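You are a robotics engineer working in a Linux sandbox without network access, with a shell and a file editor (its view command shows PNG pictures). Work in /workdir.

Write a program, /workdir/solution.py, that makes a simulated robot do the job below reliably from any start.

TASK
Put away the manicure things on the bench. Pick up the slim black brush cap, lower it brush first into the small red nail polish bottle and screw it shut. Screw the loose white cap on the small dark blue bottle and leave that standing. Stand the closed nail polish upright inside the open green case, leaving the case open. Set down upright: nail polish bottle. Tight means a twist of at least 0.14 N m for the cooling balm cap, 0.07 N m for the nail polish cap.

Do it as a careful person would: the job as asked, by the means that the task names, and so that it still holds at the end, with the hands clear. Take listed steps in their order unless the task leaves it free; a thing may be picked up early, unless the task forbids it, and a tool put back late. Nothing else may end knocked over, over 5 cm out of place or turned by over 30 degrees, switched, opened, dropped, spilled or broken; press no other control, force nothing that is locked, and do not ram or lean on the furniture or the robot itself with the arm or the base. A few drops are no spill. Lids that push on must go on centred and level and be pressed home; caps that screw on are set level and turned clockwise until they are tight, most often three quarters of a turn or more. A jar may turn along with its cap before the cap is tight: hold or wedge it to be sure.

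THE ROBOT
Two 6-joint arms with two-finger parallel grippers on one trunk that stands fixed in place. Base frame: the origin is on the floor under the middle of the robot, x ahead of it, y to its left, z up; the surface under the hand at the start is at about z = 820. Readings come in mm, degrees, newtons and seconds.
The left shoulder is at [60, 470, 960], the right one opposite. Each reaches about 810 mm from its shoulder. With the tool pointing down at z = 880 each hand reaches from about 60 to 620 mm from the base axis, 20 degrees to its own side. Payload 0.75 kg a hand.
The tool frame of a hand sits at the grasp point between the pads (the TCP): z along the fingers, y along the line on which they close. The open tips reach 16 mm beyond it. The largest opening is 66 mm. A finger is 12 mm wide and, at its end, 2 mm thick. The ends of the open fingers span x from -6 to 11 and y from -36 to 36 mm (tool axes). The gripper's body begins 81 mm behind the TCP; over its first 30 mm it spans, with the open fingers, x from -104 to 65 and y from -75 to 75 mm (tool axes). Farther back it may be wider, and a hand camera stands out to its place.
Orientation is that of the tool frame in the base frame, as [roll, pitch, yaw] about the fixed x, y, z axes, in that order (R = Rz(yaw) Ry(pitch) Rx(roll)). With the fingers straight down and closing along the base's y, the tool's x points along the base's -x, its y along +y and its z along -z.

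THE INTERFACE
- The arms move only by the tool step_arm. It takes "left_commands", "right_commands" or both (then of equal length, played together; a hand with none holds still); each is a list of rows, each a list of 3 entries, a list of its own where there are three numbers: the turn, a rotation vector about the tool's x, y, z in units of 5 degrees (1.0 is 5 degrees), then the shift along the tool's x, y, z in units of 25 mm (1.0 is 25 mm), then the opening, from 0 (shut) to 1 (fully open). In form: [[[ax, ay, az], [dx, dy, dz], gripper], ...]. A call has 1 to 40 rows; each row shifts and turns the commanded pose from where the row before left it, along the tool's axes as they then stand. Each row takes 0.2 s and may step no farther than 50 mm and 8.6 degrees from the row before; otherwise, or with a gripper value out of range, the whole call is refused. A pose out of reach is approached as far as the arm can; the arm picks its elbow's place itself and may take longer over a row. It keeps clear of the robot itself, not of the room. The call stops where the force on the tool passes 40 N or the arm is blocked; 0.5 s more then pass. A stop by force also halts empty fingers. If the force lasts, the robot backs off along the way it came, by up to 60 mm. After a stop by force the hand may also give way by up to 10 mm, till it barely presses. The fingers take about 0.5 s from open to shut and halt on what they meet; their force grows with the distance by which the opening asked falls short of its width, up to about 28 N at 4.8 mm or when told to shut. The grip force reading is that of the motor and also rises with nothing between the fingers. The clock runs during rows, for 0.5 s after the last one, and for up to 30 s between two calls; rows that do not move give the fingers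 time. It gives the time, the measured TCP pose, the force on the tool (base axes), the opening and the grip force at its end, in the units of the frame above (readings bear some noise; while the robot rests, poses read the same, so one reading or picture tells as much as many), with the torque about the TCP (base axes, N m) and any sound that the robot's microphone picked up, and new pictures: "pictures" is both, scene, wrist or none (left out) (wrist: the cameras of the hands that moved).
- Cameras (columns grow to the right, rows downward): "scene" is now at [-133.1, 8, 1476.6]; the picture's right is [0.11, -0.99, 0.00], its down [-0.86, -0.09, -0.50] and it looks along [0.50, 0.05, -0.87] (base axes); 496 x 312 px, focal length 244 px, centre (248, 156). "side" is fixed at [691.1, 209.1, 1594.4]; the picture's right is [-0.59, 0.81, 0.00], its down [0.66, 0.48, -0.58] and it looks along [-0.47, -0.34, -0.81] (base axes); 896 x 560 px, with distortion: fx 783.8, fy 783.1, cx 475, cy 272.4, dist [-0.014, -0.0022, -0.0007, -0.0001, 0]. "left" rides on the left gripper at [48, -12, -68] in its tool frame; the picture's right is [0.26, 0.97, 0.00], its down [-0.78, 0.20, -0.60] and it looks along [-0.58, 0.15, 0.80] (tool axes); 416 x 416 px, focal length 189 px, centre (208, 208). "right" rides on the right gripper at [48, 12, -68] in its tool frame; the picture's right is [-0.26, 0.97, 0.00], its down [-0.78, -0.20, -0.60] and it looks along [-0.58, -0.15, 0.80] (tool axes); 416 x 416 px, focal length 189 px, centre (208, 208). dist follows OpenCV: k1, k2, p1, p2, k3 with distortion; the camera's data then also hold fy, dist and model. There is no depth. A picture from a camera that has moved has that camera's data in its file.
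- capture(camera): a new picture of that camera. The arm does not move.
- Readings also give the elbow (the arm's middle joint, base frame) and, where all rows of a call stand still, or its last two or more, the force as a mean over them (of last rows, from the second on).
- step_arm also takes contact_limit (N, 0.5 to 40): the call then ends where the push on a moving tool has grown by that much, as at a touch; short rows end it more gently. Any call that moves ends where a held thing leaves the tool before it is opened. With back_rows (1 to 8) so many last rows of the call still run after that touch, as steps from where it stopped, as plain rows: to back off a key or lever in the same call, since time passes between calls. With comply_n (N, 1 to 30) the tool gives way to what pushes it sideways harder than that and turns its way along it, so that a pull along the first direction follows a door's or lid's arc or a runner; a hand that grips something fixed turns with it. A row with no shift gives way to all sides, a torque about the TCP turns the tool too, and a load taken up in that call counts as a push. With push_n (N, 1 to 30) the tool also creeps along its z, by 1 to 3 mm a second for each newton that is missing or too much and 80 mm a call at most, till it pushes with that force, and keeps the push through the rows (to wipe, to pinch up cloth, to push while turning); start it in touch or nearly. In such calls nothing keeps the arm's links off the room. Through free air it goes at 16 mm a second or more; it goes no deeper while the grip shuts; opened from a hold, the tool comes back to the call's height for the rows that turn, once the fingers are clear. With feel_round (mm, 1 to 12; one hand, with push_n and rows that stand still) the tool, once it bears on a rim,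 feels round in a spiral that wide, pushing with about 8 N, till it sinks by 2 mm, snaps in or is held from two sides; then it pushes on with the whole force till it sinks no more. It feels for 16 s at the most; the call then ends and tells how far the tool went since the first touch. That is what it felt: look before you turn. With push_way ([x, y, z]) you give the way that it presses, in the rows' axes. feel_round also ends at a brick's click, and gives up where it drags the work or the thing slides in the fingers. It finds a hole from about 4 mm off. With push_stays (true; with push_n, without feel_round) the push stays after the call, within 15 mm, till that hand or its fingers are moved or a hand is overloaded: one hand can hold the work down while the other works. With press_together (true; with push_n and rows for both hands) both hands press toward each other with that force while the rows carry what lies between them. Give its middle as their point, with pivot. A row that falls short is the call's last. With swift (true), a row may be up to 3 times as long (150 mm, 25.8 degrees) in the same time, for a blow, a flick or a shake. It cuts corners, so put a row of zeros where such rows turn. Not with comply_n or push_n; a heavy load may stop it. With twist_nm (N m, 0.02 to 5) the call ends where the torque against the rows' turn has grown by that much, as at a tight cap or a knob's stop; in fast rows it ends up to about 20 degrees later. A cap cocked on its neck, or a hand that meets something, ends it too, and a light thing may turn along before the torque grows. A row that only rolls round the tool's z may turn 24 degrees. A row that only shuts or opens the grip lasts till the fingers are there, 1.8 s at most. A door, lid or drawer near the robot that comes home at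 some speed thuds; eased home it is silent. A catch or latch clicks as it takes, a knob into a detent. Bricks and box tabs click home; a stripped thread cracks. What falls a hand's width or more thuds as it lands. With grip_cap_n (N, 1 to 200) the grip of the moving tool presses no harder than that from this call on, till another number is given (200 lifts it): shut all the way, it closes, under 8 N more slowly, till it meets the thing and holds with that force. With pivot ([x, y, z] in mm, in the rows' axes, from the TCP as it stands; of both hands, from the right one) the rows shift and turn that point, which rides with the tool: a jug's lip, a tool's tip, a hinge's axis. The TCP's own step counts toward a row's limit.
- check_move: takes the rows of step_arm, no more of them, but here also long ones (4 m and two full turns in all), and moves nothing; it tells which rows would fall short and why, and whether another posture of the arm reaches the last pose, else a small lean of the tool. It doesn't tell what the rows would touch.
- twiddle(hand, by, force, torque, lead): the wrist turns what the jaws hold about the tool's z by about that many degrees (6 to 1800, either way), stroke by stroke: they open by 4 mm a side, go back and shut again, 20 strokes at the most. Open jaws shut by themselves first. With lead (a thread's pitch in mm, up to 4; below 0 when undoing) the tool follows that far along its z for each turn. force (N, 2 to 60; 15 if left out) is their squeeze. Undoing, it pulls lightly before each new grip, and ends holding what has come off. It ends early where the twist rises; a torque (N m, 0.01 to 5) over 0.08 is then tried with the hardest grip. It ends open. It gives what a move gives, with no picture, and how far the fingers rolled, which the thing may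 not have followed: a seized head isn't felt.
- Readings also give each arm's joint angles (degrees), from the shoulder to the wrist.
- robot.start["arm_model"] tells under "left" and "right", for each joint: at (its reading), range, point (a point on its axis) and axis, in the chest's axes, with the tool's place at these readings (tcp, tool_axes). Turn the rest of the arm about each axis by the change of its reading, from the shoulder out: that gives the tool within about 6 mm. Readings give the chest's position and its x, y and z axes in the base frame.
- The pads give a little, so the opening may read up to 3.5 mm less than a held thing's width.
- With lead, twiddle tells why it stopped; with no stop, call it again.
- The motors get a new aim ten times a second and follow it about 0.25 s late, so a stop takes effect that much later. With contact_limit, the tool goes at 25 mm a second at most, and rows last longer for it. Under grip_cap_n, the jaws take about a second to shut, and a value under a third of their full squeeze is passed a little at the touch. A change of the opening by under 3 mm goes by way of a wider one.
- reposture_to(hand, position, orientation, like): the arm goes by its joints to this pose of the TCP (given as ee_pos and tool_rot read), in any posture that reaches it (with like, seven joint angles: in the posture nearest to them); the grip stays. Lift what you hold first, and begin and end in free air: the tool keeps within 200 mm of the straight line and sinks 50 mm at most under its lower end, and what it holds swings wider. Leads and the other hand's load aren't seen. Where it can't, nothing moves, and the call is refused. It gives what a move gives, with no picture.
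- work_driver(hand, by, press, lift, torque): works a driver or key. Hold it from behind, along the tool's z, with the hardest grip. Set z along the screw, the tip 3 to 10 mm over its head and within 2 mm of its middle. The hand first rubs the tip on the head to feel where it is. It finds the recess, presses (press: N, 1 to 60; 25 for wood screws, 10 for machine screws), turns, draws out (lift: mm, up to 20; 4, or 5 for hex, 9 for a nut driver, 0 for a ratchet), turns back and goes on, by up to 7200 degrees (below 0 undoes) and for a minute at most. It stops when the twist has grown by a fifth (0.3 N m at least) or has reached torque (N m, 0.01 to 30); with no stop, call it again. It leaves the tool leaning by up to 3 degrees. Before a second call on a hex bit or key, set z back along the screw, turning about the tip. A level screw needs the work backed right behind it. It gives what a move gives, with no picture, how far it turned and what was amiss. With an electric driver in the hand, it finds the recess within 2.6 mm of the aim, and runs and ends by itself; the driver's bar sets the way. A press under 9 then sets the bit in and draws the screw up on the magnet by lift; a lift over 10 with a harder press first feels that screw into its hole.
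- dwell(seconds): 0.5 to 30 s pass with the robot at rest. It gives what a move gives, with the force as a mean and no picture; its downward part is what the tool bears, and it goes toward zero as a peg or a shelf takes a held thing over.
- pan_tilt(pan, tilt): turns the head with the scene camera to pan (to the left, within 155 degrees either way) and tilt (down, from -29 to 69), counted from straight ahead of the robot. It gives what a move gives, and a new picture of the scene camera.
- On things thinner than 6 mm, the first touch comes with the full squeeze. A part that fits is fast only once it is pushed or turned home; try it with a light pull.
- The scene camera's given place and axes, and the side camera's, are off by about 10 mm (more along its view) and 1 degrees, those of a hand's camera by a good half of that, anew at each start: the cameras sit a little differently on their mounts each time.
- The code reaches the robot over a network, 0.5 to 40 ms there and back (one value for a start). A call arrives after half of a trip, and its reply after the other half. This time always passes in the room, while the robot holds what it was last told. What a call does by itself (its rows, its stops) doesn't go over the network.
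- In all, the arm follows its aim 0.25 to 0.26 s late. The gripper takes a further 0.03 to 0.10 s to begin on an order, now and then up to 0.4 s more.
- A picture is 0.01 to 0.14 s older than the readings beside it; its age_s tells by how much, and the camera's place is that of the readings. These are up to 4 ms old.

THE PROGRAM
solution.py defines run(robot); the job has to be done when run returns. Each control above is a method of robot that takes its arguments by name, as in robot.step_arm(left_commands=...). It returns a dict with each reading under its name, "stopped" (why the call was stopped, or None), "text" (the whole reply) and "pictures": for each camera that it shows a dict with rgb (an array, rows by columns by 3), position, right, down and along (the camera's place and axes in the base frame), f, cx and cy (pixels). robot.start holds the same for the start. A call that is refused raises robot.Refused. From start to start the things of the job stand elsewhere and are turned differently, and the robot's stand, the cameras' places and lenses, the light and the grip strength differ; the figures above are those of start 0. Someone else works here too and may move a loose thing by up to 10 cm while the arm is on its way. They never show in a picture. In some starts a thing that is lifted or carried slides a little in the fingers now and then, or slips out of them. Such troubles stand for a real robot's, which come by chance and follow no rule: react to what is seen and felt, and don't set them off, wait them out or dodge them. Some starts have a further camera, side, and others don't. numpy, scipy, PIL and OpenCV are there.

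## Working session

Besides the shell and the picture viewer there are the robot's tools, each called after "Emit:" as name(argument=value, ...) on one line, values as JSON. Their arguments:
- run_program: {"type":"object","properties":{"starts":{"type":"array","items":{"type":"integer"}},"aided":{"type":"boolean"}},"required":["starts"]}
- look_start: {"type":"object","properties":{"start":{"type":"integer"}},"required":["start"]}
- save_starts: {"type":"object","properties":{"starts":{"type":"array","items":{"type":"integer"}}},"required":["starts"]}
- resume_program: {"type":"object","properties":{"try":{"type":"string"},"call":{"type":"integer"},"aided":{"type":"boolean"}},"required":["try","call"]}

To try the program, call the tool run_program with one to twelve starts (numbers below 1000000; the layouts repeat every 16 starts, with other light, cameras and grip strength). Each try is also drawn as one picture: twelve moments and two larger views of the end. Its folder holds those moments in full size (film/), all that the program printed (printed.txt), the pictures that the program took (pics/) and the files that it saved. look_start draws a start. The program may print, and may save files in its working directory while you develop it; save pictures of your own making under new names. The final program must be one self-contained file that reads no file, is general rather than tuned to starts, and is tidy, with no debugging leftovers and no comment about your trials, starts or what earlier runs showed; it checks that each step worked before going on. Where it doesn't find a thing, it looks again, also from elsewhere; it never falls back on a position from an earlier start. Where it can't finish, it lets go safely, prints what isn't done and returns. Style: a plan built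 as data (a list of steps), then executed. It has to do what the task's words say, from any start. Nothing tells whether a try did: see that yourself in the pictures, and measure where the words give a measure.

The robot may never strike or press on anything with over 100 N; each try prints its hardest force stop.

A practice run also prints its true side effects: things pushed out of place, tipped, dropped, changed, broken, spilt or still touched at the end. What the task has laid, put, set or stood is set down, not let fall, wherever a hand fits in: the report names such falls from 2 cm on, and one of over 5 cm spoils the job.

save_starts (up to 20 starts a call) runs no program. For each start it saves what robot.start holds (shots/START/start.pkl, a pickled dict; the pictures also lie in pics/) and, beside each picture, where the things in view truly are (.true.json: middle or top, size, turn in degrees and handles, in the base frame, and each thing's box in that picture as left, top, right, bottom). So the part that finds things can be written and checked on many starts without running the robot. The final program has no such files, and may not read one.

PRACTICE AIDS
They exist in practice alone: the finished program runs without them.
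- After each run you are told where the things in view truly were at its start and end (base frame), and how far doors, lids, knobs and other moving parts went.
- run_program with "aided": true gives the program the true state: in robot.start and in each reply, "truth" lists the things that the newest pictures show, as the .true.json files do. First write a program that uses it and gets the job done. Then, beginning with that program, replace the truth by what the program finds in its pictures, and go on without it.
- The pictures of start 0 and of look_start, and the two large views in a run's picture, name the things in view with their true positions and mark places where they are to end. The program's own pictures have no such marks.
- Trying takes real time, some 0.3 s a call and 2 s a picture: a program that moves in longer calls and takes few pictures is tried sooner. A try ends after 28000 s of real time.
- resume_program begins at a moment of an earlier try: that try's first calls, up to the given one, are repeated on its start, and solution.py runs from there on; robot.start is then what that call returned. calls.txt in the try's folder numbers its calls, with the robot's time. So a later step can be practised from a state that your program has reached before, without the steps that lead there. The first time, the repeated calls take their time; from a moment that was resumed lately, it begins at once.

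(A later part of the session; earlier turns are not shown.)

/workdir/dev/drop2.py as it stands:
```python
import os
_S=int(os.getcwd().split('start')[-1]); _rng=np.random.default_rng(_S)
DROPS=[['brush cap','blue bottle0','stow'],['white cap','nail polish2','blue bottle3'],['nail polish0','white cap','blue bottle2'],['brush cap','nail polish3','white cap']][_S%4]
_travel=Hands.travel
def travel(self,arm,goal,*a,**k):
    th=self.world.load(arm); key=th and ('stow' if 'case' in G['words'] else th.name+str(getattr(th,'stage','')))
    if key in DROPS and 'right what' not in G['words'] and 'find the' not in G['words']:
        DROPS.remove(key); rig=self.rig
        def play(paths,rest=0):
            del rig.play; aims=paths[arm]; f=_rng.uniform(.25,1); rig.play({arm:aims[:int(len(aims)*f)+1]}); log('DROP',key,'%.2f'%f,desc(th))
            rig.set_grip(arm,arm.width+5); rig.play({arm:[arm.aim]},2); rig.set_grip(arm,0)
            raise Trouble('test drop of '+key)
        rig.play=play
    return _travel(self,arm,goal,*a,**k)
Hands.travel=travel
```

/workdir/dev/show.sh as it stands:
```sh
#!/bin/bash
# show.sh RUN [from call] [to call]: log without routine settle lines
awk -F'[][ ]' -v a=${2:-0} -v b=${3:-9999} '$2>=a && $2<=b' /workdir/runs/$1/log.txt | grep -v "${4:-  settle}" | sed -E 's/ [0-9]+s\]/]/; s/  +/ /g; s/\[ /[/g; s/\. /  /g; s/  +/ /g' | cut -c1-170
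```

Emit:
run_program(starts=[60,61,62,63], aided=true)

```text
start 60: the program ran to its end; ended at 787 s after 580 calls; force stops 1, the hardest at 40 N; side effects: none; picture: runs/033_start60/film.png
truly, at the start (base frame, mm): nail polish bottle middle [482.0, -19.0, 837.0], turned -114.0 degrees; cooling balm bottle middle [432.0, 70.0, 854.0], turned -112.0 degrees; travel soap case top [335.0, 241.0, 823.0], turned 16.0 degrees; travel soap case lid middle [321.0, 291.0, 887.0], turned to 120.0 degrees (shut 0.0, open 140.0); nail polish cap middle [400.0, -200.0, 850.0], turned -90.0 degrees; cooling balm cap middle [340.0, 0.0, 829.0], turned -90.0 degrees; travel soap case middle [335.0, 241.0, 838.0], turned 16.0 degrees; hand soap pump middle [554.0, 250.0, 975.0], slid to -0.0 (shut 0.0, open 12.0); mouthwash cap middle [555.0, 370.0, 982.0], turned -90.0 degrees; hand soap bottle middle [565.0, 250.0, 886.0], turned -90.0 degrees; lipstick cap middle [540.0, -270.0, 871.0], turned -90.0 degrees; mouthwash bottle middle [555.0, 370.0, 904.0], turned -90.0 degrees; makeup sponge middle [555.0, -200.0, 834.0]; lipstick middle [540.0, -270.0, 853.0], turned -90.0 degrees; toothbrush key middle [653.0, 285.0, 920.0], slid to -0.0 (shut 0.0, open 3.0); wax pot middle [590.0, -72.0, 864.0], turned -110.0 degrees
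truly, at the end (base frame, mm): nail polish bottle middle [336.0, 237.0, 841.0], turned -138.0 degrees; cooling balm bottle middle [452.0, 81.0, 854.0], turned -5.0 degrees; travel soap case top [335.0, 241.0, 823.0], turned 16.0 degrees; travel soap case lid middle [321.0, 291.0, 887.0], turned to 121.7 degrees (shut 0.0, open 140.0); nail polish cap middle [336.0, 237.0, 862.0], turned -134.0 degrees; travel soap case middle [335.0, 241.0, 838.0], turned 16.0 degrees; mouthwash cap middle [555.0, 370.0, 982.0], turned -90.0 degrees; mouthwash bottle middle [555.0, 370.0, 904.0], turned -90.0 degrees; hand soap pump middle [554.0, 250.0, 975.0], slid to -0.0 (shut 0.0, open 12.0); towel tongs middle [522.0, -455.0, 828.0], turned -90.0 degrees; lipstick cap middle [540.0, -270.0, 871.0], turned -90.0 degrees; lipstick middle [540.0, -270.0, 853.0], turned -90.0 degrees; hand soap bottle middle [565.0, 250.0, 886.0], turned -90.0 degrees; toothbrush middle [525.0, 534.0, 827.0], turned -86.0 degrees; sprung arm of the tongs middle [549.0, -470.0, 828.0], turned to 12.0 degrees (shut 0.0, open 12.0); cooling balm cap middle [452.0, 81.0, 882.0], turned -85.0 degrees
truly, parts that move: travel soap case lid turns from 0 (shut) to 140 (open) degrees: 120 at the start, 120 to 121.7 on the way, 121.7 at the end; hand soap pump slides from 0 (shut) to 12 (open) mm: -0 at the start, -0 to -0 on the way, -0 at the end; toothbrush key slides from 0 (shut) to 3 (open) mm: -0 at the start, -0 to -0 on the way, -0 at the end; sprung arm of the tongs turns from 0 (shut) to 12 (open) degrees: 12 at the start, 12 to 12 on the way, 12 at the end; middle bench drawer slides from 0 (shut) to 400 (open) mm: 0 at the start, 0 to 0 on the way, 0 at the end; right bench drawer slides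 from 0 (shut) to 400 (open) mm: 0 at the start, 0 to 0 on the way, 0 at the end; wax warmer dial turns from 0 (shut) to 180 (open) degrees: 0 at the start, 0 to 0 on the way, 0 at the end
Could not lower the brush cap into the nail polish: test drop of brush cap.
Could not right what has fallen: a move was stopped in row 6 (right hand): the force on the tool passed its limit at 40 N (the readings are from after the stop) (hand on the other arm); the commanded pose is now the measured one.
Could not put the white cap on the blue bottle: the blue bottle is not as it was.
Could not find the things: the blue bottle is nowhere to be seen.
Could not find the things: the blue bottle is nowhere to be seen.
Could not right what has fallen: the white cap is not as it was.
Could not stand the nail polish in the case: test drop of stow.
The job is done.

start 61: the program ran to its end; ended at 168 s after 128 calls; force stops 0; side effects: bench polish tipped; picture: runs/033_start61/film.png
truly, at the start (base frame, mm): nail polish bottle middle [401.0, -118.0, 837.0], turned -95.0 degrees; cooling balm bottle middle [453.0, -19.0, 854.0], turned 23.0 degrees; travel soap case top [462.0, 285.0, 823.0], turned -84.0 degrees; nail polish cap middle [400.0, -200.0, 850.0], turned -90.0 degrees; cooling balm cap middle [340.0, 0.0, 829.0], turned -90.0 degrees; lipstick cap middle [540.0, -270.0, 871.0], turned -90.0 degrees; makeup sponge middle [555.0, -200.0, 834.0]; hand soap pump middle [554.0, 250.0, 975.0], slid to -0.0 (shut 0.0, open 12.0); lipstick middle [540.0, -270.0, 853.0], turned -90.0 degrees; wax pot middle [590.0, -72.0, 864.0], turned -110.0 degrees; travel soap case lid middle [514.0, 290.0, 887.0], turned to 120.0 degrees (shut 0.0, open 140.0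); travel soap case middle [462.0, 285.0, 838.0], turned -84.0 degrees; hand soap bottle middle [565.0, 250.0, 886.0], turned -90.0 degrees; mouthwash cap middle [555.0, 370.0, 982.0], turned -90.0 degrees; face cream lid middle [680.0, -220.0, 866.0], turned -90.0 degrees; face cream jar middle [680.0, -220.0, 844.0], turned -90.0 degrees
truly, at the end (base frame, mm): nail polish bottle middle [359.0, -16.0, 833.0], turned 147.0 degrees; cooling balm bottle middle [453.0, -19.0, 854.0], turned 23.0 degrees; travel soap case top [462.0, 285.0, 823.0], turned -84.0 degrees; mouthwash cap middle [555.0, 370.0, 982.0], turned -90.0 degrees; travel soap case middle [462.0, 285.0, 838.0], turned -84.0 degrees; travel soap case lid middle [514.0, 290.0, 887.0], turned to 120.0 degrees (shut 0.0, open 140.0); hand soap pump middle [554.0, 250.0, 975.0], slid to -0.0 (shut 0.0, open 12.0); mouthwash bottle middle [555.0, 370.0, 904.0], turned -90.0 degrees; towel tongs middle [522.0, -455.0, 828.0], turned -90.0 degrees; lipstick cap middle [540.0, -270.0, 871.0], turned -90.0 degrees; hand soap bottle middle [565.0, 250.0, 886.0], turned -90.0 degrees; lipstick middle [540.0, -270.0, 853.0], turned -90.0 degrees; sprung arm of the tongs middle [549.0, -470.0, 828.0], turned to 12.0 degrees (shut 0.0, open 12.0); toothbrush middle [525.0, 534.0, 827.0], turned -86.0 degrees; toothbrush key middle [653.0, 350.0, 920.0], slid to -0.0 (shut 0.0, open 3.0); makeup sponge middle [555.0, -200.0, 834.0]
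truly, parts that move: hand soap pump slides from 0 (shut) to 12 (open) mm: -0 at the start, -0 to -0 on the way, -0 at the end; travel soap case lid turns from 0 (shut) to 140 (open) degrees: 120 at the start, 120 to 120 on the way, 120 at the end; sprung arm of the tongs turns from 0 (shut) to 12 (open) degrees: 12 at the start, 12 to 12 on the way, 12 at the end; toothbrush key slides from 0 (shut) to 3 (open) mm: -0 at the start, -0 to -0 on the way, -0 at the end; wax warmer dial turns from 0 (shut) to 180 (open) degrees: 0 at the start, 0 to 0 on the way, 0 at the end; middle bench drawer slides from 0 (shut) to 400 (open) mm: 0 at the start, 0 to 0 on the way, 0 at the end; right bench drawer slides from 0 (shut) to 400 (open) mm: 0 at the start, 0 to 0 on the way, 0 at the end
Could not tighten the brush cap: test drop of nail polish2.
Could not right what has fallen: no hand can get at the nail polish.
Could not right what has fallen: no hand can get at the nail polish.
Could not right what has fallen: no hand can get at the nail polish.
Could not right what has fallen: no hand can get at the nail polish.
Could not right what has fallen: no hand can get at the nail polish.
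Could not right what has fallen: no hand can get at the nail polish.
Not done: tighten the brush cap; set the nail polish down; make room for the blue bottle; put the white cap on the blue bottle; screw the white cap on; tighten the white cap; leave the blue bottle standing in its place; stand the nail polish in the case; see that the blue bottle still stands.

start 62: the program ran to its end; ended at 464 s after 359 calls; force stops 0; side effects: none; picture: runs/033_start62/film.png
truly, at the start (base frame, mm): nail polish bottle middle [391.0, -90.0, 837.0], turned -164.0 degrees; cooling balm bottle middle [485.0, 161.0, 854.0], turned -167.0 degrees; travel soap case top [435.0, 19.0, 823.0], turned 24.0 degrees; travel soap case lid middle [414.0, 66.0, 887.0], turned to 120.0 degrees (shut 0.0, open 140.0); hand soap pump middle [554.0, 250.0, 975.0], slid to -0.0 (shut 0.0, open 12.0); cooling balm cap middle [340.0, 0.0, 829.0], turned -90.0 degrees; travel soap case middle [435.0, 19.0, 838.0], turned 24.0 degrees; nail polish cap middle [400.0, -200.0, 850.0], turned -90.0 degrees; hand soap bottle middle [565.0, 250.0, 886.0], turned -90.0 degrees; mouthwash cap middle [555.0, 370.0, 982.0], turned -90.0 degrees; mouthwash bottle middle [555.0, 370.0, 904.0], turned -90.0 degrees; nail tip stand middle [640.0, 155.0, 833.0], turned -90.0 degrees; middle bench drawer middle [460.0, 149.0, 669.0], slid to 0.0 (shut 0.0, open 400.0); wax pot middle [590.0, -72.0, 864.0], turned -110.0 degrees; lipstick cap middle [540.0, -270.0, 871.0], turned -90.0 degrees; electric toothbrush middle [670.0, 285.0, 941.0], turned -90.0 degrees
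truly, at the end (base frame, mm): nail polish bottle middle [399.0, -199.0, 837.0], turned -49.0 degrees; cooling balm bottle middle [411.0, 166.0, 854.0], turned -108.0 degrees; travel soap case top [435.0, 19.0, 823.0], turned 24.0 degrees; mouthwash cap middle [555.0, 370.0, 982.0], turned -90.0 degrees; nail polish cap middle [399.0, -199.0, 858.0], turned 26.0 degrees; mouthwash bottle middle [555.0, 370.0, 904.0], turned -90.0 degrees; hand soap pump middle [554.0, 250.0, 975.0], slid to -0.0 (shut 0.0, open 12.0); towel tongs middle [522.0, -455.0, 828.0], turned -90.0 degrees; lipstick cap middle [540.0, -270.0, 871.0], turned -90.0 degrees; lipstick middle [540.0, -270.0, 853.0], turned -90.0 degrees; hand soap bottle middle [565.0, 250.0, 886.0], turned -90.0 degrees; sprung arm of the tongs middle [548.0, -470.0, 828.0], turned to 12.0 degrees (shut 0.0, open 12.0); toothbrush middle [525.0, 534.0, 827.0], turned -86.0 degrees; cooling balm cap middle [357.0, 99.0, 829.0], turned -52.0 degrees; travel soap case lid middle [414.0, 66.0, 887.0], turned to 120.0 degrees (shut 0.0, open 140.0); makeup sponge middle [555.0, -200.0, 834.0]
truly, parts that move: travel soap case lid turns from 0 (shut) to 140 (open) degrees: 120 at the start, 120 to 120 on the way, 120 at the end; hand soap pump slides from 0 (shut) to 12 (open) mm: -0 at the start, -0 to -0 on the way, -0 at the end; middle bench drawer slides from 0 (shut) to 400 (open) mm: 0 at the start, 0 to 0 on the way, 0 at the end; sprung arm of the tongs turns from 0 (shut) to 12 (open) degrees: 12 at the start, 12 to 12 on the way, 12 at the end; toothbrush key slides from 0 (shut) to 3 (open) mm: -0 at the start, -0 to -0 on the way, -0 at the end; right bench drawer slides from 0 (shut) to 400 (open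) mm: 0 at the start, 0 to 0 on the way, 0 at the end; wax warmer dial turns from 0 (shut) to 180 (open) degrees: 0 at the start, 0 to 0 on the way, 0 at the end; straightener arm turns from -9 (shut) to 0 (open) degrees: -9 at the start, -9 to -9 on the way, -9 at the end
Could not put the white cap on the blue bottle: test drop of white cap.
Could not put the white cap on the blue bottle: no hand can get at the white cap.
Could not put the white cap on the blue bottle: no hand can get at the white cap.
Could not put the white cap on the blue bottle: no hand can get at the white cap.
Could not lower the brush cap into the nail polish: the nail polish is not as it was.
Could not find the things: the nail polish is nowhere to be seen.
Could not find the things: the nail polish is nowhere to be seen.
Could not right what has fallen: no hand can get at the brush cap.
Could not right what has fallen: no hand can get at the brush cap.
Could not right what has fallen: no hand can get at the brush cap.
Could not right what has fallen: no hand can get at the brush cap.
Could not right what has fallen: no hand can get at the brush cap.
Could not right what has fallen: no hand can get at the brush cap.
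Not done: lower the brush cap into the nail polish; screw the brush cap on; tighten the brush cap; set the nail polish down; make room for the blue bottle; put the white cap on the blue bottle; screw the white cap on; tighten the white cap; leave the blue bottle standing in its place; stand the nail polish in the case; see that the blue bottle still stands.

start 63: the program ran to its end; ended at 443 s after 308 calls; force stops 0; side effects: bench polish tipped; picture: runs/033_start63/film.png
truly, at the start (base frame, mm): nail polish bottle middle [353.0, -252.0, 837.0], turned 101.0 degrees; cooling balm bottle middle [445.0, -87.0, 854.0], turned 49.0 degrees; travel soap case top [268.0, 111.0, 823.0], turned 10.0 degrees; travel soap case lid middle [259.0, 162.0, 887.0], turned to 120.0 degrees (shut 0.0, open 140.0); travel soap case middle [268.0, 111.0, 838.0], turned 10.0 degrees; cooling balm cap middle [340.0, -50.0, 829.0], turned -90.0 degrees; nail polish cap middle [400.0, -250.0, 850.0], turned -90.0 degrees; hand soap pump middle [554.0, 200.0, 975.0], slid to -0.0 (shut 0.0, open 12.0); lipstick cap middle [540.0, -320.0, 871.0], turned -90.0 degrees; hand soap bottle middle [565.0, 200.0, 886.0], turned -90.0 degrees; makeup sponge middle [555.0, -250.0, 834.0]; lipstick middle [540.0, -320.0, 853.0], turned -90.0 degrees; wax pot middle [590.0, -122.0, 864.0], turned -110.0 degrees; mouthwash cap middle [555.0, 320.0, 982.0], turned -90.0 degrees; gel nail tip middle [640.0, 67.0, 849.0], turned -90.0 degrees; gel nail tip middle [640.0, 86.0, 849.0], turned -90.0 degrees
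truly, at the end (base frame, mm): nail polish bottle middle [343.0, 88.0, 833.0], turned -173.0 degrees; cooling balm bottle middle [445.0, -87.0, 854.0], turned 49.0 degrees; travel soap case top [268.0, 111.0, 823.0], turned 10.0 degrees; travel soap case lid middle [259.0, 162.0, 887.0], turned to 120.0 degrees (shut 0.0, open 140.0); mouthwash cap middle [555.0, 320.0, 982.0], turned -90.0 degrees; lipstick cap middle [540.0, -320.0, 871.0], turned -90.0 degrees; mouthwash bottle middle [555.0, 320.0, 904.0], turned -90.0 degrees; lipstick middle [540.0, -320.0, 853.0], turned -90.0 degrees; towel tongs middle [522.0, -505.0, 828.0], turned -90.0 degrees; hand soap pump middle [553.0, 202.0, 975.0], slid to -0.0 (shut 0.0, open 12.0); nail polish cap middle [339.0, 109.0, 832.0], turned 9.0 degrees; toothbrush middle [525.0, 484.0, 827.0], turned -86.0 degrees; travel soap case middle [268.0, 111.0, 838.0], turned 10.0 degrees; makeup sponge middle [555.0, -250.0, 834.0]; sprung arm of the tongs middle [548.0, -520.0, 828.0], turned to 12.0 degrees (shut 0.0, open 12.0); hand soap bottle middle [564.0, 201.0, 886.0], turned -94.0 degrees
truly, parts that move: travel soap case lid turns from 0 (shut) to 140 (open) degrees: 120 at the start, 120 to 120 on the way, 120 at the end; hand soap pump slides from 0 (shut) to 12 (open) mm: -0 at the start, -0 to -0 on the way, -0 at the end; sprung arm of the tongs turns from 0 (shut) to 12 (open) degrees: 12 at the start, 12 to 12 on the way, 12 at the end; toothbrush key slides from 0 (shut) to 3 (open) mm: -0 at the start, -0 to -0 on the way, -0 at the end; right bench drawer slides from 0 (shut) to 400 (open) mm: 0 at the start, 0 to 0 on the way, 0 at the end; middle bench drawer slides from 0 (shut) to 400 (open) mm: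 0 at the start, 0 to 0 on the way, 0 at the end
Could not lower the brush cap into the nail polish: test drop of brush cap.
Could not set the nail polish down: test drop of nail polish3.
Could not right what has fallen: there is no room for the hands to meet.
Could not right what has fallen: there is no room for the hands to meet.
Could not right what has fallen: there is no room for the hands to meet.
Could not right what has fallen: there is no room for the hands to meet.
Could not right what has fallen: there is no room for the hands to meet.
Could not right what has fallen: there is no room for the hands to meet.
Not done: set the nail polish down; make room for the blue bottle; put the white cap on the blue bottle; screw the white cap on; tighten the white cap; leave the blue bottle standing in its place; stand the nail polish in the case; see that the blue bottle still stands.
```

```bash
cd /workdir; for s in 61 62 63; do echo "--- $s"; n=$(grep -m1 DROP runs/033_start$s/log.txt | sed 's/\[\([0-9]*\) .*/\1/'); dev/show.sh 033_start$s $n 9999 | grep "DROP\|search\|TROUBLE\|plan.*None\|FAIL" | uniq | cut -c1-150 | awk '!s[substr($0,index($0,"]"))]++' | head -24; done
```

```text
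--- 61
[72] DROP nail polish2 0.53 nail polish [375.9 -69.7 43.2] tilt26.0 inhand[3.1 1.2 -0.9] a6.7 w13.9 | err[0.5 -1.7 1.1] tilt26 yaw-115.0
[75] TROUBLE tighten the brush cap : test drop of nail polish2
[92] search True 10 nail polish [344 -22.9 13.1] tilt90.0 | err[-0.2 0.3 0.1] tilt92 yaw147.0
[92] plan nail polish 10.00 None 0.3s
[92] plan nail polish 10.00 None 0.1s
[92] TROUBLE right what has fallen : no hand can get at the nail polish
[109] search True 10 nail polish [344.2 -22.9 13.1] tilt90.0 | err[-0.1 0.4 0.1] tilt92 yaw147.0
[109] search True 10 blue bottle [448.7 -10.8 0 ] tilt0.0 | err[0.1 1 -0.1] tilt0 yaw23.0
[109] search True 10 white cap [328.7 9.6 0 ] tilt0.0 | err[-0.8 -1.6 -0.3] tilt0 yaw-93.0
[109] search False 10 green case [454 294.4 0 ] tilt0.0 | err[-3.5 2.1 0 ] tilt0 yaw-84.0
[126] search True 10 nail polish [343.5 -22.5 13.1] tilt90.0 | err[-0.6 0.6 0.1] tilt92 yaw147.0
[126] search True 10 blue bottle [448.4 -10.9 0 ] tilt0.0 | err[-0.2 0.8 -0.1] tilt0 yaw23.0
[126] search True 10 white cap [328.4 9.8 0 ] tilt0.0 | err[-1.1 -1.4 -0.3] tilt0 yaw-93.0
--- 62
[171] DROP white cap 0.71 white cap [394.5 143.8 138.6] tilt0.7 inhand[-0.2 0 -1.8] a0.3 w21.8 | err[-0.6 0.9 0.3] tilt1 yaw0.0
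[174] TROUBLE put the white cap on the blue bottle : test drop of white cap
[191] search True 10 white cap [353.9 102.5 0 ] tilt0.0 | err[-0.2 -1.5 -0.3] tilt0 yaw-52.0
[191] plan white cap 10.00 None 0.8s
[191] TROUBLE put the white cap on the blue bottle : no hand can get at the white cap
[208] search True 10 nail polish [315.3 -68.8 0 ] tilt0.0 | err[1.2 -0.8 0.8] tilt0 yaw-133.0
[208] search True 10 blue bottle [406.8 170 0 ] tilt0.0 | err[-1.2 -1 -0.1] tilt0 yaw-108.0
[208] search True 10 white cap [354 102.2 0 ] tilt0.0 | err[-0.1 -1.8 -0.3] tilt0 yaw-52.0
[208] search False 10 green case [431.9 23.9 0 ] tilt0.0 | err[-0.2 -0.1 0 ] tilt0 yaw24.0
[225] search False 10 nail polish [315.3 -68.8 0 ] tilt0.0 | err[1.2 -0.8 0.8] tilt0 yaw-133.0
[225] search True 10 blue bottle [406.7 170.2 0 ] tilt0.0 | err[-1.4 -0.8 -0.1] tilt0 yaw-108.0
[225] search True 10 brush cap [317.3 -69.7 0 ] tilt0.0 | err[3.2 -1.7 -8.1] tilt0 yaw-59.0
[225] search True 10 white cap [354 102.3 0 ] tilt0.0 | err[-0.1 -1.7 -0.3] tilt0 yaw-52.0
[225] search True 10 green case [431.4 23.9 0 ] tilt0.0 | err[-0.7 -0.2 0 ] tilt0 yaw24.0
[236] search False 1 nail polish [315.3 -68.8 0 ] tilt0.0 | err[-0.8 -2.8 -67.2] tilt1 yaw121.0
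[236] fit 0.06 nail polish [315.3 -68.8 0 ] tilt0.0 | err[-0.8 -2.8 -67.2] tilt1 yaw121.0 FAIL
[236] TROUBLE lower the brush cap into the nail polish : the nail polish is not as it was
[247] search False 5 nail polish [315.3 -68.8 0 ] tilt0.0 | err[28.2 313.2 -145.2] tilt2 yaw86.0
[263] search False 10 nail polish [315.3 -68.8 0 ] tilt0.0 | err[-125.8 248.2 -156.2] tilt20 yaw-102.0
[263] TROUBLE find the things : the nail polish is nowhere to be seen
[275] search False 5 nail polish [315.3 -68.8 0 ] tilt0.0 | err[19.2 314.2 -149.2] tilt20 yaw-103.0
[291] search False 10 nail polish [315.3 -68.8 0 ] tilt0.0 | err[-85.8 258.2 -155.2] tilt20 yaw-103.0
[307] search False 1 brush cap [396 -190.1 0 ] tilt0.0 | err[-0 3.8 -8.1] tilt0 yaw26.0
[307] fit 0.11 brush cap [396 -190.1 0 ] tilt0.0 | err[-0 3.8 -8.1] tilt0 yaw26.0 FAIL
--- 63
[33] DROP brush cap 0.67 brush cap [365.9 -255.6 55.1] tilt0.5 inhand[-0.3 -0 -0 ] a0.3 w14.1 | err[-0.4 0.2 -0 ] tilt0 yaw28.0
[36] TROUBLE lower the brush cap into the nail polish : test drop of brush cap
[53] search True 10 brush cap [395.2 -252.5 7.3] tilt90.0 | err[-1.9 -0.5 -0.7] tilt90 yaw-77.0
[191] DROP nail polish3 0.99 nail polish [356.3 30.7 26.2] tilt0.7 inhand[-0.7 -0.5 0.1] a0.3 w14.3 | err[2.1 -0.6 -0 ] tilt2 yaw-105.0
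[194] TROUBLE set the nail polish down : test drop of nail polish3
[211] search True 10 nail polish [343.8 67.3 13.1] tilt90.0 | err[0.4 1.5 0.1] tilt92 yaw-171.0
[214] search False 1 nail polish [344 67.3 13.1] tilt90.0 | err[0.5 1.6 0.1] tilt92 yaw-171.0
[228] TROUBLE right what has fallen : there is no room for the hands to meet
[248] search True 10 nail polish [348 69.3 13.1] tilt90.0 | err[1.2 0.5 0.1] tilt92 yaw-169.0
[248] search True 10 blue bottle [443 -91.8 0 ] tilt0.0 | err[-0.2 -1 -0.1] tilt0 yaw49.0
[248] search True 10 white cap [338.3 -53.6 0 ] tilt0.0 | err[0.2 0.3 -0.3] tilt0 yaw-90.0
[248] search True 10 green case [268.5 108 0 ] tilt0.0 | err[2.4 0.8 0 ] tilt0 yaw10.0
[251] search False 1 nail polish [347.8 69.2 13.1] tilt90.0 | err[0.8 0.3 0.1] tilt92 yaw-169.0
[283] search False 10 nail polish [346.2 67.9 13.5] tilt89.9 | err[1.3 1.1 0.5] tilt92 yaw-171.0
[283] search True 10 blue bottle [443.2 -91.9 0 ] tilt0.0 | err[0.1 -1 -0.1] tilt0 yaw49.0
[283] search True 10 white cap [338.2 -53.4 0 ] tilt0.0 | err[0.1 0.4 -0.3] tilt0 yaw-90.0
[283] search True 10 green case [268 108.7 0 ] tilt0.0 | err[1.8 1.5 0 ] tilt0 yaw10.0
[286] search False 1 nail polish [345.1 67.6 13.5] tilt89.9 | err[0.6 0.8 0.5] tilt92 yaw-171.0
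```

```bash
cd /workdir; dev/show.sh 033_start60 50 330 | grep -v "^\[[0-9]*\] plan" | cut -c1-150 | sed -n 1,75p
```

```text
[50] grip l [414.4 -47 22.4] q6 -165 F[-7 11 -1.] w44.2
[52] search False 1 nail polish [416.3 -48.9 0 ] tilt0.0 | err[0.7 0.7 0.8] tilt0 yaw-135.0
[52] fit 0.64 nail polish [416.3 -48.9 0 ] tilt0.0 | err[0.7 0.7 0.8] tilt0 yaw-135.0 
[52] == (from 24) make room for the nail polish rel 315 338
[53] travel l [286.2 383.7 203.5] q6 -4 F[10 -5 3.] w44.2 off [-3.8 3.7 3.5] 0.1s
[54] travel r [407.7 -201 108.2] q6 7 F[3 1 6.] w32.9 off [3.6 -2.2 -3.8] 0.0s
[55] fit 1.00 brush cap [403.7 -198.9 0 ] tilt0.0 | err[1.1 -0.4 -0.1] tilt0 yaw-90.0 
[61] grip r [404.4 -199.5 52.7] q6 7 F[12 10 -0.] w14.0
[63] DROP brush cap 0.49 brush cap [412.7 -128.1 79.3] tilt1.0 inhand[0.2 0 0.7] a0.3 w14.0 | err[1.7 -0.8 0.2] tilt1 yaw-4.0
[64] grip r [411.7 -128.8 132.3] q6 -73 F[-8 -7 -4.] w19.1
[66] grip r [412.1 -128.9 132.3] q6 -73 F[2 1 2.] w0.3
[66] travel r [412.1 -128.9 132.3] q6 -73 F[2 1 2.] w0.3 off [-4 -79.9 22.2] 0.2s
[66] TROUBLE lower the brush cap into the nail polish : test drop of brush cap
[66] == (from 52) lower the brush cap into the nail polish rel 278 338
[68] travel r [289.9 -380.6 205.4] q6 -2 F[9 4 3.] w0.3 off [-0.1 -0.6 5.4] 0.0s
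[83] search True 10 brush cap [427.1 -116.4 7.3] tilt90.0 | err[1.9 -0 -0.7] tilt90 yaw-53.0
[83] == (from 66) find the things rel 278 338
[84] travel l [291.7 377.6 199.7] q6 -2 F[11 -5 4.] w44.2 off [1.7 -2.4 -0.3] 0.0s
[85] travel r [403.5 -139.3 80.9] q6 5 F[2 2 6.] w32.9 off [3.3 -2.1 1.6] 0.0s
[86] fit 1.00 brush cap [426.8 -116 7.3] tilt90.0 | err[1.7 0.2 -0.7] tilt90 yaw-53.0 
[90] grip r [401.2 -137.6 17.9] q6 6 F[1 2 6.] w14.0
[92] meeting [360.1 -69.2 891.9] 0.1s
[93] travel r [359.9 -69.3 72.1] q6 81 F[13 9 -5.] w14.0 off [-0.3 -0.1 1.3] 0.1s
[94] travel l [360.8 -2.8 121.8] q6 17 F[2 -2 6.] w33.2 off [2.2 0.1 -1.9] 0.0s
[96] fit 0.87 brush cap [359.6 -86.6 40.4] tilt45.1 inhand[-0.8 0 3.6] a90.3 w14.0 | err[0.5 -0.9 -0.6] tilt47 yaw-145.0 
[108] grip l [357.8 -47.3 81.7] q6 18 F[0 12 4.] w13.9
[109] grip r [360.6 -74.1 69.8] q6 81 F[6 -3 -5.] w32.2
[110] STOP stopped in row 6 (right hand): the force on the tool passed its limit at 40 N (the readings are from after the stop) (hand on the other arm
[110] TROUBLE right what has fallen : a move was stopped in row 6 (right hand): the force on the tool passed its limit at 40 N (the readings are from 
[110] == (from 83) right what has fallen rel 10 338
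[112] travel l [289.7 379.6 203 ] q6 11 F[11 0 4.] w13.9 off [-0.3 -0.4 3 ] 0.1s
[113] travel r [427.6 -61.9 83 ] q6 -93 F[8 6 4.] w43.7 off [1.5 -3 1.5] 0.1s
[114] fit 1.00 nail polish [415.7 -49.4 0 ] tilt0.0 | err[0.1 0.1 0.8] tilt0 yaw-135.0 
[121] grip r [417.3 -49.6 22.8] q6 -97 F[-18 -16 -0.] w27.9
[124] travel r [355.5 78.7 59 ] q6 0 F[-15 -27 -3.] w27.9 off [1.1 -0.1 8.2] 0.1s
[125] fit 0.97 nail polish [356.3 79.7 36.2] tilt0.9 inhand[0.5 -0 -0.1] a12.1 w27.9 | err[-0.6 -0.9 0.9] tilt1 yaw147.0 
[133] lower True foot 0.7 r [354.9 80.3 23.6] q6 0 F[-6 -12 5.] w27.9
[134] grip r [354.5 80.4 23.4] q6 0 F[5 10 1.] w44.0
[136] fit 1.00 nail polish [356.5 81.9 0 ] tilt0.0 | err[-0.1 0.5 0.8] tilt0 yaw147.0 
[136] == (from 110) make room for the nail polish rel 252 338
[137] travel r [290 -381.4 203.8] q6 -4 F[9 4 3.] w44.0 off [0 -1.4 3.8] 0.1s
[138] travel l [361.1 82.6 122.2] q6 157 F[5 -6 4.] w13.9 off [3.9 3 1.9] 0.2s
[139] fit 0.92 nail polish [357 82.1 0 ] tilt0.0 | err[0.4 0.7 0.8] tilt0 yaw147.0 
[140] travel r [195 28.5 66.5] q6 102 F[-1 3 5.] w65.9 off [4.7 -0.4 -3.5] 0.1s
[142] fit 0.82 brush cap [359.6 85.9 58.6] tilt0.8 inhand[-2.2 -0.1 5.8] a1.1 w13.9 | err[0.2 0.1 -0.5] tilt1 yaw-29.0 
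[142] fit 0.88 nail polish [356.7 82 0 ] tilt0.0 | err[0.1 0.6 0.8] tilt0 yaw147.0 
[154] fit 0.89 brush cap [356.2 82.1 37.6] tilt0.5 inhand[-2.5 -0.1 5.8] a1.1 w13.9 | err[0.7 0.4 -0.6] tilt1 yaw-29.0 
[154] fit 0.87 nail polish [356.9 82.2 0 ] tilt0.0 | err[0.3 0.8 0.8] tilt0 yaw147.0 
[155] enter True n [0 0 0.] at [0.3 -1.8 3.3] l [359.2 79.8 95 ] q6 157 F[4 -6 4.] w13.9
[162] lower True foot -0.1 l [357.8 79 72.7] q6 157 F[-12 15 3.] w13.9
[164] == (from 136) lower the brush cap into the nail polish rel 177 338
[165] grip l [357.9 78.9 72.7] q6 157 F[4 -4 2.] w32.7
[167] fit 0.93 nail polish [356 81.3 0 ] tilt0.0 | err[0.4 -0.2 0.8] tilt0 yaw148.0 
[168] travel r [285.3 -380.4 197.3] q6 -2 F[8 5 0.] w65.9 off [-4.7 -0.4 -2.7] 0.1s
[169] travel l [356.6 81.1 120.7] q6 157 F[14 -18 1.] w32.7 off [0.6 -0.1 -1.3] 0.0s
[170] fit 0.91 nail polish [356.1 81.4 0 ] tilt0.0 | err[0.5 -0.1 0.8] tilt0 yaw148.0 
[178] grip l [356.4 79.6 62.9] q6 159 F[-11 14 -1.] w14.1
[179] travel r [188.2 24.1 60.4] q6 103 F[-1 3 5.] w65.9 off [-1 -3.7 -9.6] 0.1s
[181] twist 325 l [356.9 73.8 59.8] q6 -166 F[-0 -2 14.] w14.1 T 0.06
[186] thread True [0.24, 0.7]
[186] == (from 164) screw the brush cap on rel 345 338
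[186] meeting [360.7 -20.8 927.2] 0.0s
[187] travel r [287.2 -380.1 197.4] q6 -3 F[4 3 -6.] w65.9 off [-2.8 -0.1 -2.6] 0.1s
[189] travel l [362.6 -19.1 107.1] q6 165 F[13 -13 -3.] w14.1 off [1.9 1.7 0.9] 0.2s
[190] travel r [366.9 -99.5 111.2] q6 88 F[3 0 6.] w43.8 off [2.2 -1.2 -9.4] 0.0s
[192] fit 0.94 nail polish [359.2 -58 64 ] tilt42.2 inhand[1.5 -0.8 -3.1] a6.0 w14.1 | err[1.2 1.4 0.1] tilt44 yaw1.0 
[198] grip r [361.1 -50.9 81 ] q6 84 F[-9 -10 3.] w27.8
[199] grip l [362.5 -18.5 108.8] q6 165 F[6 -6 -4.] w33.0
[203] fit 0.81 nail polish [360.8 -57.3 64.2] tilt42.2 inhand[-1.2 0.9 -0.8] a90.3 w27.8 | err[0.8 1.1 -0.7] tilt44 yaw0.0 
[206] grip l [366.6 -18 109.1] q6 161 F[-13 15 0.] w14.1
[206] regrip True
[232] tight False l [366.6 -22.2 110.7] q6 110 F[1 -3 3.] w12.9 16 -1 22 7 26 9 26 5 24 7 11 15 31 18 24 3 7 23 21 17 13 17 9 19 18 10 [-4.0, -2.0]
[233] grip l [366.6 -22.2 110.6] q6 110 F[1 -1 0.] w32.6
[237] fit 0.82 nail polish [361.5 -57.2 61.6] tilt42.5 inhand[-2 0.9 -0.8] a90.3 w26.8 | err[1.5 1.3 -1.3] tilt43 yaw-4.0 
[243] grip l [366.5 -17.8 105.8] q6 172 F[-8 9 0.] w14.1
```

```bash
cd /workdir; dev/sum.sh '033_*' | cut -c1-150; dev/show.sh 033_start60 243 580 | grep "DROP\|search\|TROUBLE\|plan.*None\|FAIL\|tight\|enter\|==" | cut -c1-170 | head -50
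```

```text
033_start60 turn 168+11 turn 264+22 | F n26 T14 T n14 T24 T n23 T40 | enter TFN lower TTTTTTT regrip 2 minfit 0.32 [66] test drop of brush cap [110] t
033_start61 | | enter T lower T regrip 0 minfit 0.73 [75] test drop of nail polish2 [92] no hand can get at the nail polish [92] no hand can get at th
033_start62 turn 346+15 | T n34 T20 | enter T lower TTTF regrip 1 minfit 0.06 [172] thud [174] test drop of white cap [191] no hand can get at the whi
033_start63 turn 170+-14 | T n14 T21 | enter T lower TT regrip 1 minfit 0.47 [36] test drop of brush cap [194] test drop of nail polish3 [228] there i
[257] tight True l [367.6 -18.5 106.9] q6 145 F[-7 5 -1.] w13.8 18 20 18 14 12 16 17 10 17 15 35 31 27 16 [-5.0, -2.0]
[259] == (from 186) tighten the brush cap rel 357 338
[271] == (from 259) set the nail polish down rel 356 338
[308] enter False b [0 0 0.] at [1.8 0.4 -2.4] l [436.5 68.3 86 ] q6 166 F[13 -16 10.] w21.6
[315] search False 1 blue bottle [436 69.5 0 ] tilt0.0 | err[-0.6 0 -9.1] tilt1 yaw-112.0
[315] fit 0.33 blue bottle [436 69.5 0 ] tilt0.0 | err[-0.6 0 -9.1] tilt1 yaw-112.0 FAIL
[315] enter None b [1.4 0 0 ] at [1.8 -0 -0.8] l [437.8 66.9 84.2] q6 166 F[-17 19 -4.] w21.6
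[315] TROUBLE put the white cap on the blue bottle : the blue bottle is not as it was
[315] == (from 271) put the white cap on the blue bottle rel 356 154
[328] search False 5 blue bottle [436 69.5 0 ] tilt0.0 | err[151.4 -312 -125.1] tilt0 yaw-86.0
[344] search False 10 blue bottle [436 69.5 0 ] tilt0.0 | err[-6.6 -41 -136.1] tilt18 yaw127.0
[344] TROUBLE find the things : the blue bottle is nowhere to be seen
[344] == (from 315) find the things rel 356 154
[356] search False 5 blue bottle [436 69.5 0 ] tilt0.0 | err[128.4 -322 -127.1] tilt19 yaw150.0
[372] search False 10 blue bottle [436 69.5 0 ] tilt0.0 | err[-13.6 -4 -135.1] tilt18 yaw127.0
[372] TROUBLE find the things : the blue bottle is nowhere to be seen
[372] == (from 344) find the things rel 356 155
[393] search True 10 nail polish [378.9 148.4 0 ] tilt0.0 | err[-0.7 0 0.8] tilt0 yaw-170.0
[393] search True 10 blue bottle [465.5 68.6 0 ] tilt0.0 | err[-0.1 1.2 -0.1] tilt0 yaw125.0
[393] search False 10 white cap [464.7 68.1 54.9] tilt21.4 | err[-4.1 0.9 -3 ] tilt0 yaw-30.0
[393] search True 10 green case [337 243.2 0 ] tilt0.0 | err[-0.6 0.7 0 ] tilt0 yaw16.0
[393] == (from 372) find the things rel 356 155
[393] plan white cap 10.00 None 0.0s
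[396] search False 1 white cap [464.7 68.1 54.9] tilt21.4 | err[-4.1 0.9 -3 ] tilt0 yaw-30.0
[396] fit 0.32 white cap [464.7 68.1 54.9] tilt21.4 | err[-4.1 0.9 -3 ] tilt0 yaw-30.0 FAIL
[396] TROUBLE right what has fallen : the white cap is not as it was
[396] == (from 393) right what has fallen rel 356 155
[412] search True 10 nail polish [379.1 148.4 0 ] tilt0.0 | err[-0.5 -0 0.8] tilt0 yaw-170.0
[412] search True 10 blue bottle [465.4 68.5 0 ] tilt0.0 | err[-0.2 1 -0.1] tilt0 yaw125.0
[412] search True 10 green case [336.8 243.2 0 ] tilt0.0 | err[-0.8 0.8 0 ] tilt0 yaw16.0
[412] == (from 396) find the things rel 356 155
[433] search False 1 blue bottle [445.7 88.9 0 ] tilt0.0 | err[0.1 -0.5 -0.1] tilt0 yaw83.0
[433] == (from 412) make room for the blue bottle rel 356 155
[452] == (from 433) screw the white cap on rel 356 58
[495] tight True l [359.9 83.8 112.1] q6 119 F[2 -1 -3.] w21.8 1 5 22 34 32 14 20 30 21 22 42 34 30 31 24 33 30 30 32 55 42 39 43 [19.0, -47.0]
[497] == (from 452) tighten the white cap rel 356 66
[509] == (from 497) leave the blue bottle standing in its place rel 356 80
[522] DROP stow 0.27 nail polish [379.9 147.8 67.6] tilt0.2 inhand[0.1 0 -0.3] a0.3 w13.8 | err[0.3 -0.7 0.3] tilt0 yaw-170.0
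[525] TROUBLE stand the nail polish in the case : test drop of stow
[525] == (from 509) stand the nail polish in the case rel 356 80
[542] search True 10 nail polish [379.4 148.3 0 ] tilt0.0 | err[-0.2 -0.2 0.8] tilt0 yaw-170.0
[542] == (from 525) find the things rel 356 80
[554] search False 1 green case [336.9 243.1 0 ] tilt0.0 | err[-0.7 0.7 0 ] tilt0 yaw16.0
[562] == (from 542) stand the nail polish in the case rel 356 80
[578] == (from 562) see that the blue bottle still stands rel 356 80
[580] == (from 578) take the hands away rel 356 80
```

```bash
cd /workdir; dev/show.sh 033_start60 271 315 xxx | cut -c1-150; echo; dev/show.sh 033_start63 211 252 xxx | cut -c1-150; grep -n "" runs/033_start60/calls.txt | sed -n 109,112p | cut -c1-200
```

```text
[271] fit 0.85 nail polish [379 148.1 0 ] tilt0.0 | err[0.4 -0.3 0.7] tilt0 yaw-169.0 
[271] == (from 259) set the nail polish down rel 356 338
[271] plan white cap 0.29 left lean0 q6 -2 h11 0.2s
[272] travel l [345.4 0.4 87.9] q6 -2 F[6 -10 4.] w40.8 off [2.8 -0.9 9.9] 0.0s
[273] fit 0.89 white cap [342.7 1.8 0 ] tilt0.0 | err[0.1 0.4 -0.3] tilt0 yaw-90.0 
[274] settle l [343.6 3.4 78.7] q6 -2 F[-1 2 4.] w40.8 off [0.9 1.6 0.7]
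[276] settle l [342.9 1.4 25.1] q6 -2 F[4 -8 4.] w40.8 off [0.2 -0.4 -1.9]
[277] settle l [342.6 2.1 17.3] q6 -2 F[3 -4 5.] w40.8 off [-0.1 0.3 -0.7]
[278] grip l [342 3.1 15.8] q6 -2 F[4 -6 7.] w21.9
[280] settle l [342.3 2.1 42.4] q6 -2 F[16 -25 -2.] w21.9 off [0.3 -0.9 -1.4]
[281] travel l [434.1 68.2 105.8] q6 166 F[20 -22 2.] w21.6 off [-1 -2.3 0.2] 0.3s
[282] fit 0.94 blue bottle [435.1 71.1 0 ] tilt0.0 | err[0.5 -0.3 -0.1] tilt0 yaw-112.0 
[283] travel r [264.2 33.8 60.6] q6 98 F[-1 3 5.] w65.6 off [0.6 -3.1 -9.4] 0.1s
[285] fit 0.91 white cap [433.1 69.3 91.3] tilt0.5 inhand[-1.2 0 -2.2] a0.3 w21.6 | err[0.6 -0.1 3 ] tilt1 yaw94.0 
[285] fit 0.96 blue bottle [435.2 71.2 0 ] tilt0.0 | err[0.6 -0.2 -0.1] tilt0 yaw-112.0 
[286] settle l [436.2 70 96.9] q6 165 F[18 -19 3.] w21.6 off [0.4 -0.3 1.3]
[291] fit 0.87 white cap [436 68.6 70.7] tilt4.0 inhand[0.3 0.4 -2.2] a3.3 w21.6 | err[1.2 -2.2 2.4] tilt2 yaw94.0 
[291] fit 0.89 blue bottle [435.3 70.9 0 ] tilt0.0 | err[0.7 -0.5 -0.1] tilt0 yaw-112.0 
[292] settle l [435 72.3 101.4] q6 166 F[-19 22 -5.] w21.6 off [-0.6 1.1 5.8]
[299] fit 0.87 white cap [434.1 72.8 71.2] tilt0.8 inhand[-1.3 0.4 -2.2] a3.3 w21.6 | err[0.5 -0.6 2.9] tilt2 yaw94.0 
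[299] fit 0.79 blue bottle [435.1 71.3 0 ] tilt0.0 | err[0.5 -0.1 -0.1] tilt0 yaw-112.0 
[299] settle l [435.1 71.7 86.9] q6 166 F[19 -22 11.] w21.6 off [-0.9 1.5 -8.6]
[303] fit 0.88 white cap [434.9 71.5 71.1] tilt1.1 inhand[-1.3 0.4 -2.2] a3.3 w21.6 | err[0.1 -0.8 2.8] tilt1 yaw94.0 
[303] fit 0.76 blue bottle [435.5 70.7 0 ] tilt0.0 | err[0.9 -0.7 -0.1] tilt1 yaw-112.0 
[303] settle l [435.7 70.5 86.8] q6 166 F[-16 16 5.] w21.6 off [-0.6 0.8 -8.7]
[308] enter False b [0 0 0.] at [1.8 0.4 -2.4] l [436.5 68.3 86 ] q6 166 F[13 -16 10.] w21.6
[310] fit 0.90 white cap [436 69 70.2] tilt2.9 inhand[-1.4 0.4 -2.2] a3.3 w21.6 | err[1.1 -3.1 12.9] tilt1 yaw94.0 
[310] fit 0.94 blue bottle [436 69.5 0 ] tilt0.0 | err[1.4 -3 -0.1] tilt0 yaw-112.0 
[310] settle l [436.5 68.3 86 ] q6 166 F[13 -16 10.] w21.6 off [-0.7 0.7 -9.6]
[315] fit 0.94 white cap [436.9 67.9 68.5] tilt0.4 inhand[-1.1 0.4 -2.2] a3.3 w21.6 | err[0.3 -0.5 3.2] tilt1 yaw94.0 
[315] search False 1 blue bottle [436 69.5 0 ] tilt0.0 | err[-0.6 0 -9.1] tilt1 yaw-112.0
[315] fit 0.33 blue bottle [436 69.5 0 ] tilt0.0 | err[-0.6 0 -9.1] tilt1 yaw-112.0 FAIL
[315] enter None b [1.4 0 0 ] at [1.8 -0 -0.8] l [437.8 66.9 84.2] q6 166 F[-17 19 -4.] w21.6
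[315] TROUBLE put the white cap on the blue bottle : the blue bottle is not as it was
[315] == (from 271) put the white cap on the blue bottle rel 356 154

[211] search True 10 nail polish [343.8 67.3 13.1] tilt90.0 | err[0.4 1.5 0.1] tilt92 yaw-171.0
[211] == (from 194) find the things rel 178 139
[211] plan nail polish 1.30 right lean114 q6 -54 h12 0.3s
[211] plan nail polish 1.30 right lean114 q6 -54 h12 0.3s
[212] travel l [292.9 379.3 203.1] q6 -3 F[10 -5 4.] w0.0 off [2.9 -0.7 3.1] 0.0s
[213] travel r [349.6 52.3 70.4] q6 -55 F[3 4 6.] w44.0 off [2.9 -0 -3.9] 0.1s
[214] search False 1 nail polish [344 67.3 13.1] tilt90.0 | err[0.5 1.6 0.1] tilt92 yaw-171.0
[214] fit 0.54 nail polish [344 67.3 13.1] tilt90.0 | err[0.5 1.6 0.1] tilt92 yaw-171.0 
[214] settle r [349.6 52.3 70.4] q6 -55 F[3 4 6.] w44.0 off [2.7 -0.1 -3.9]
[216] settle r [343.5 72.7 29.7] q6 -54 F[-6 -12 3.] w44.0 off [0.5 0 1.9]
[225] settle r [342.9 75.3 20.2] q6 -54 F[-10 -17 -0.] w44.0 off [0.6 -1 0.7]
[226] grip r [343.3 76.4 22.6] q6 -54 F[-10 -16 -0.] w27.8
[228] settle r [343 78.2 52.1] q6 -53 F[17 26 -3.] w27.8 off [-0.4 1.8 1.5]
[228] meeting None 0.1s
[228] TROUBLE right what has fallen : there is no room for the hands to meet
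[228] == (from 211) right what has fallen rel 178 139
[228] meeting None 0.1s
[228] TROUBLE right what has fallen : there is no room for the hands to meet
[230] settle r [345 77.7 24.3] q6 -54 F[-14 -24 -1.] w27.8 off [2.1 -0.5 1.7]
[231] grip r [345 77.9 24.6] q6 -54 F[-14 -22 0.] w45.7
[233] travel r [288.5 -380 201.3] q6 -5 F[10 5 3.] w45.7 off [-1.5 0 1.3] 0.1s
[248] search True 10 nail polish [348 69.3 13.1] tilt90.0 | err[1.2 0.5 0.1] tilt92 yaw-169.0
[248] search True 10 blue bottle [443 -91.8 0 ] tilt0.0 | err[-0.2 -1 -0.1] tilt0 yaw49.0
[248] search True 10 white cap [338.3 -53.6 0 ] tilt0.0 | err[0.2 0.3 -0.3] tilt0 yaw-90.0
[248] search True 10 green case [268.5 108 0 ] tilt0.0 | err[2.4 0.8 0 ] tilt0 yaw10.0
[248] == (from 228) find the things rel 179 139
[248] plan nail polish 2.13 right lean114 q6 -56 h12 0.3s
[248] plan nail polish 2.13 right lean114 q6 -56 h12 0.3s
[249] travel l [292.8 378.3 201.6] q6 -3 F[10 -5 4.] w0.0 off [2.8 -1.7 1.6] 0.0s
[250] travel r [355.9 51.9 77.8] q6 -56 F[3 3 6.] w44.0 off [4.3 -0.5 -1.1] 0.1s
[251] search False 1 nail polish [347.8 69.2 13.1] tilt90.0 | err[0.8 0.3 0.1] tilt92 yaw-169.0
[251] fit 0.57 nail polish [347.8 69.2 13.1] tilt90.0 | err[0.8 0.3 0.1] tilt92 yaw-169.0 
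[252] settle r [351.3 53.3 74.2] q6 -56 F[6 7 5.] w44.0 off [-0.3 1 -4.6]
109:109 150.0 s step_arm
110:110 151.7 s step_arm
111:111 153.8 s step_arm
112:112 157.8 s step_arm
```

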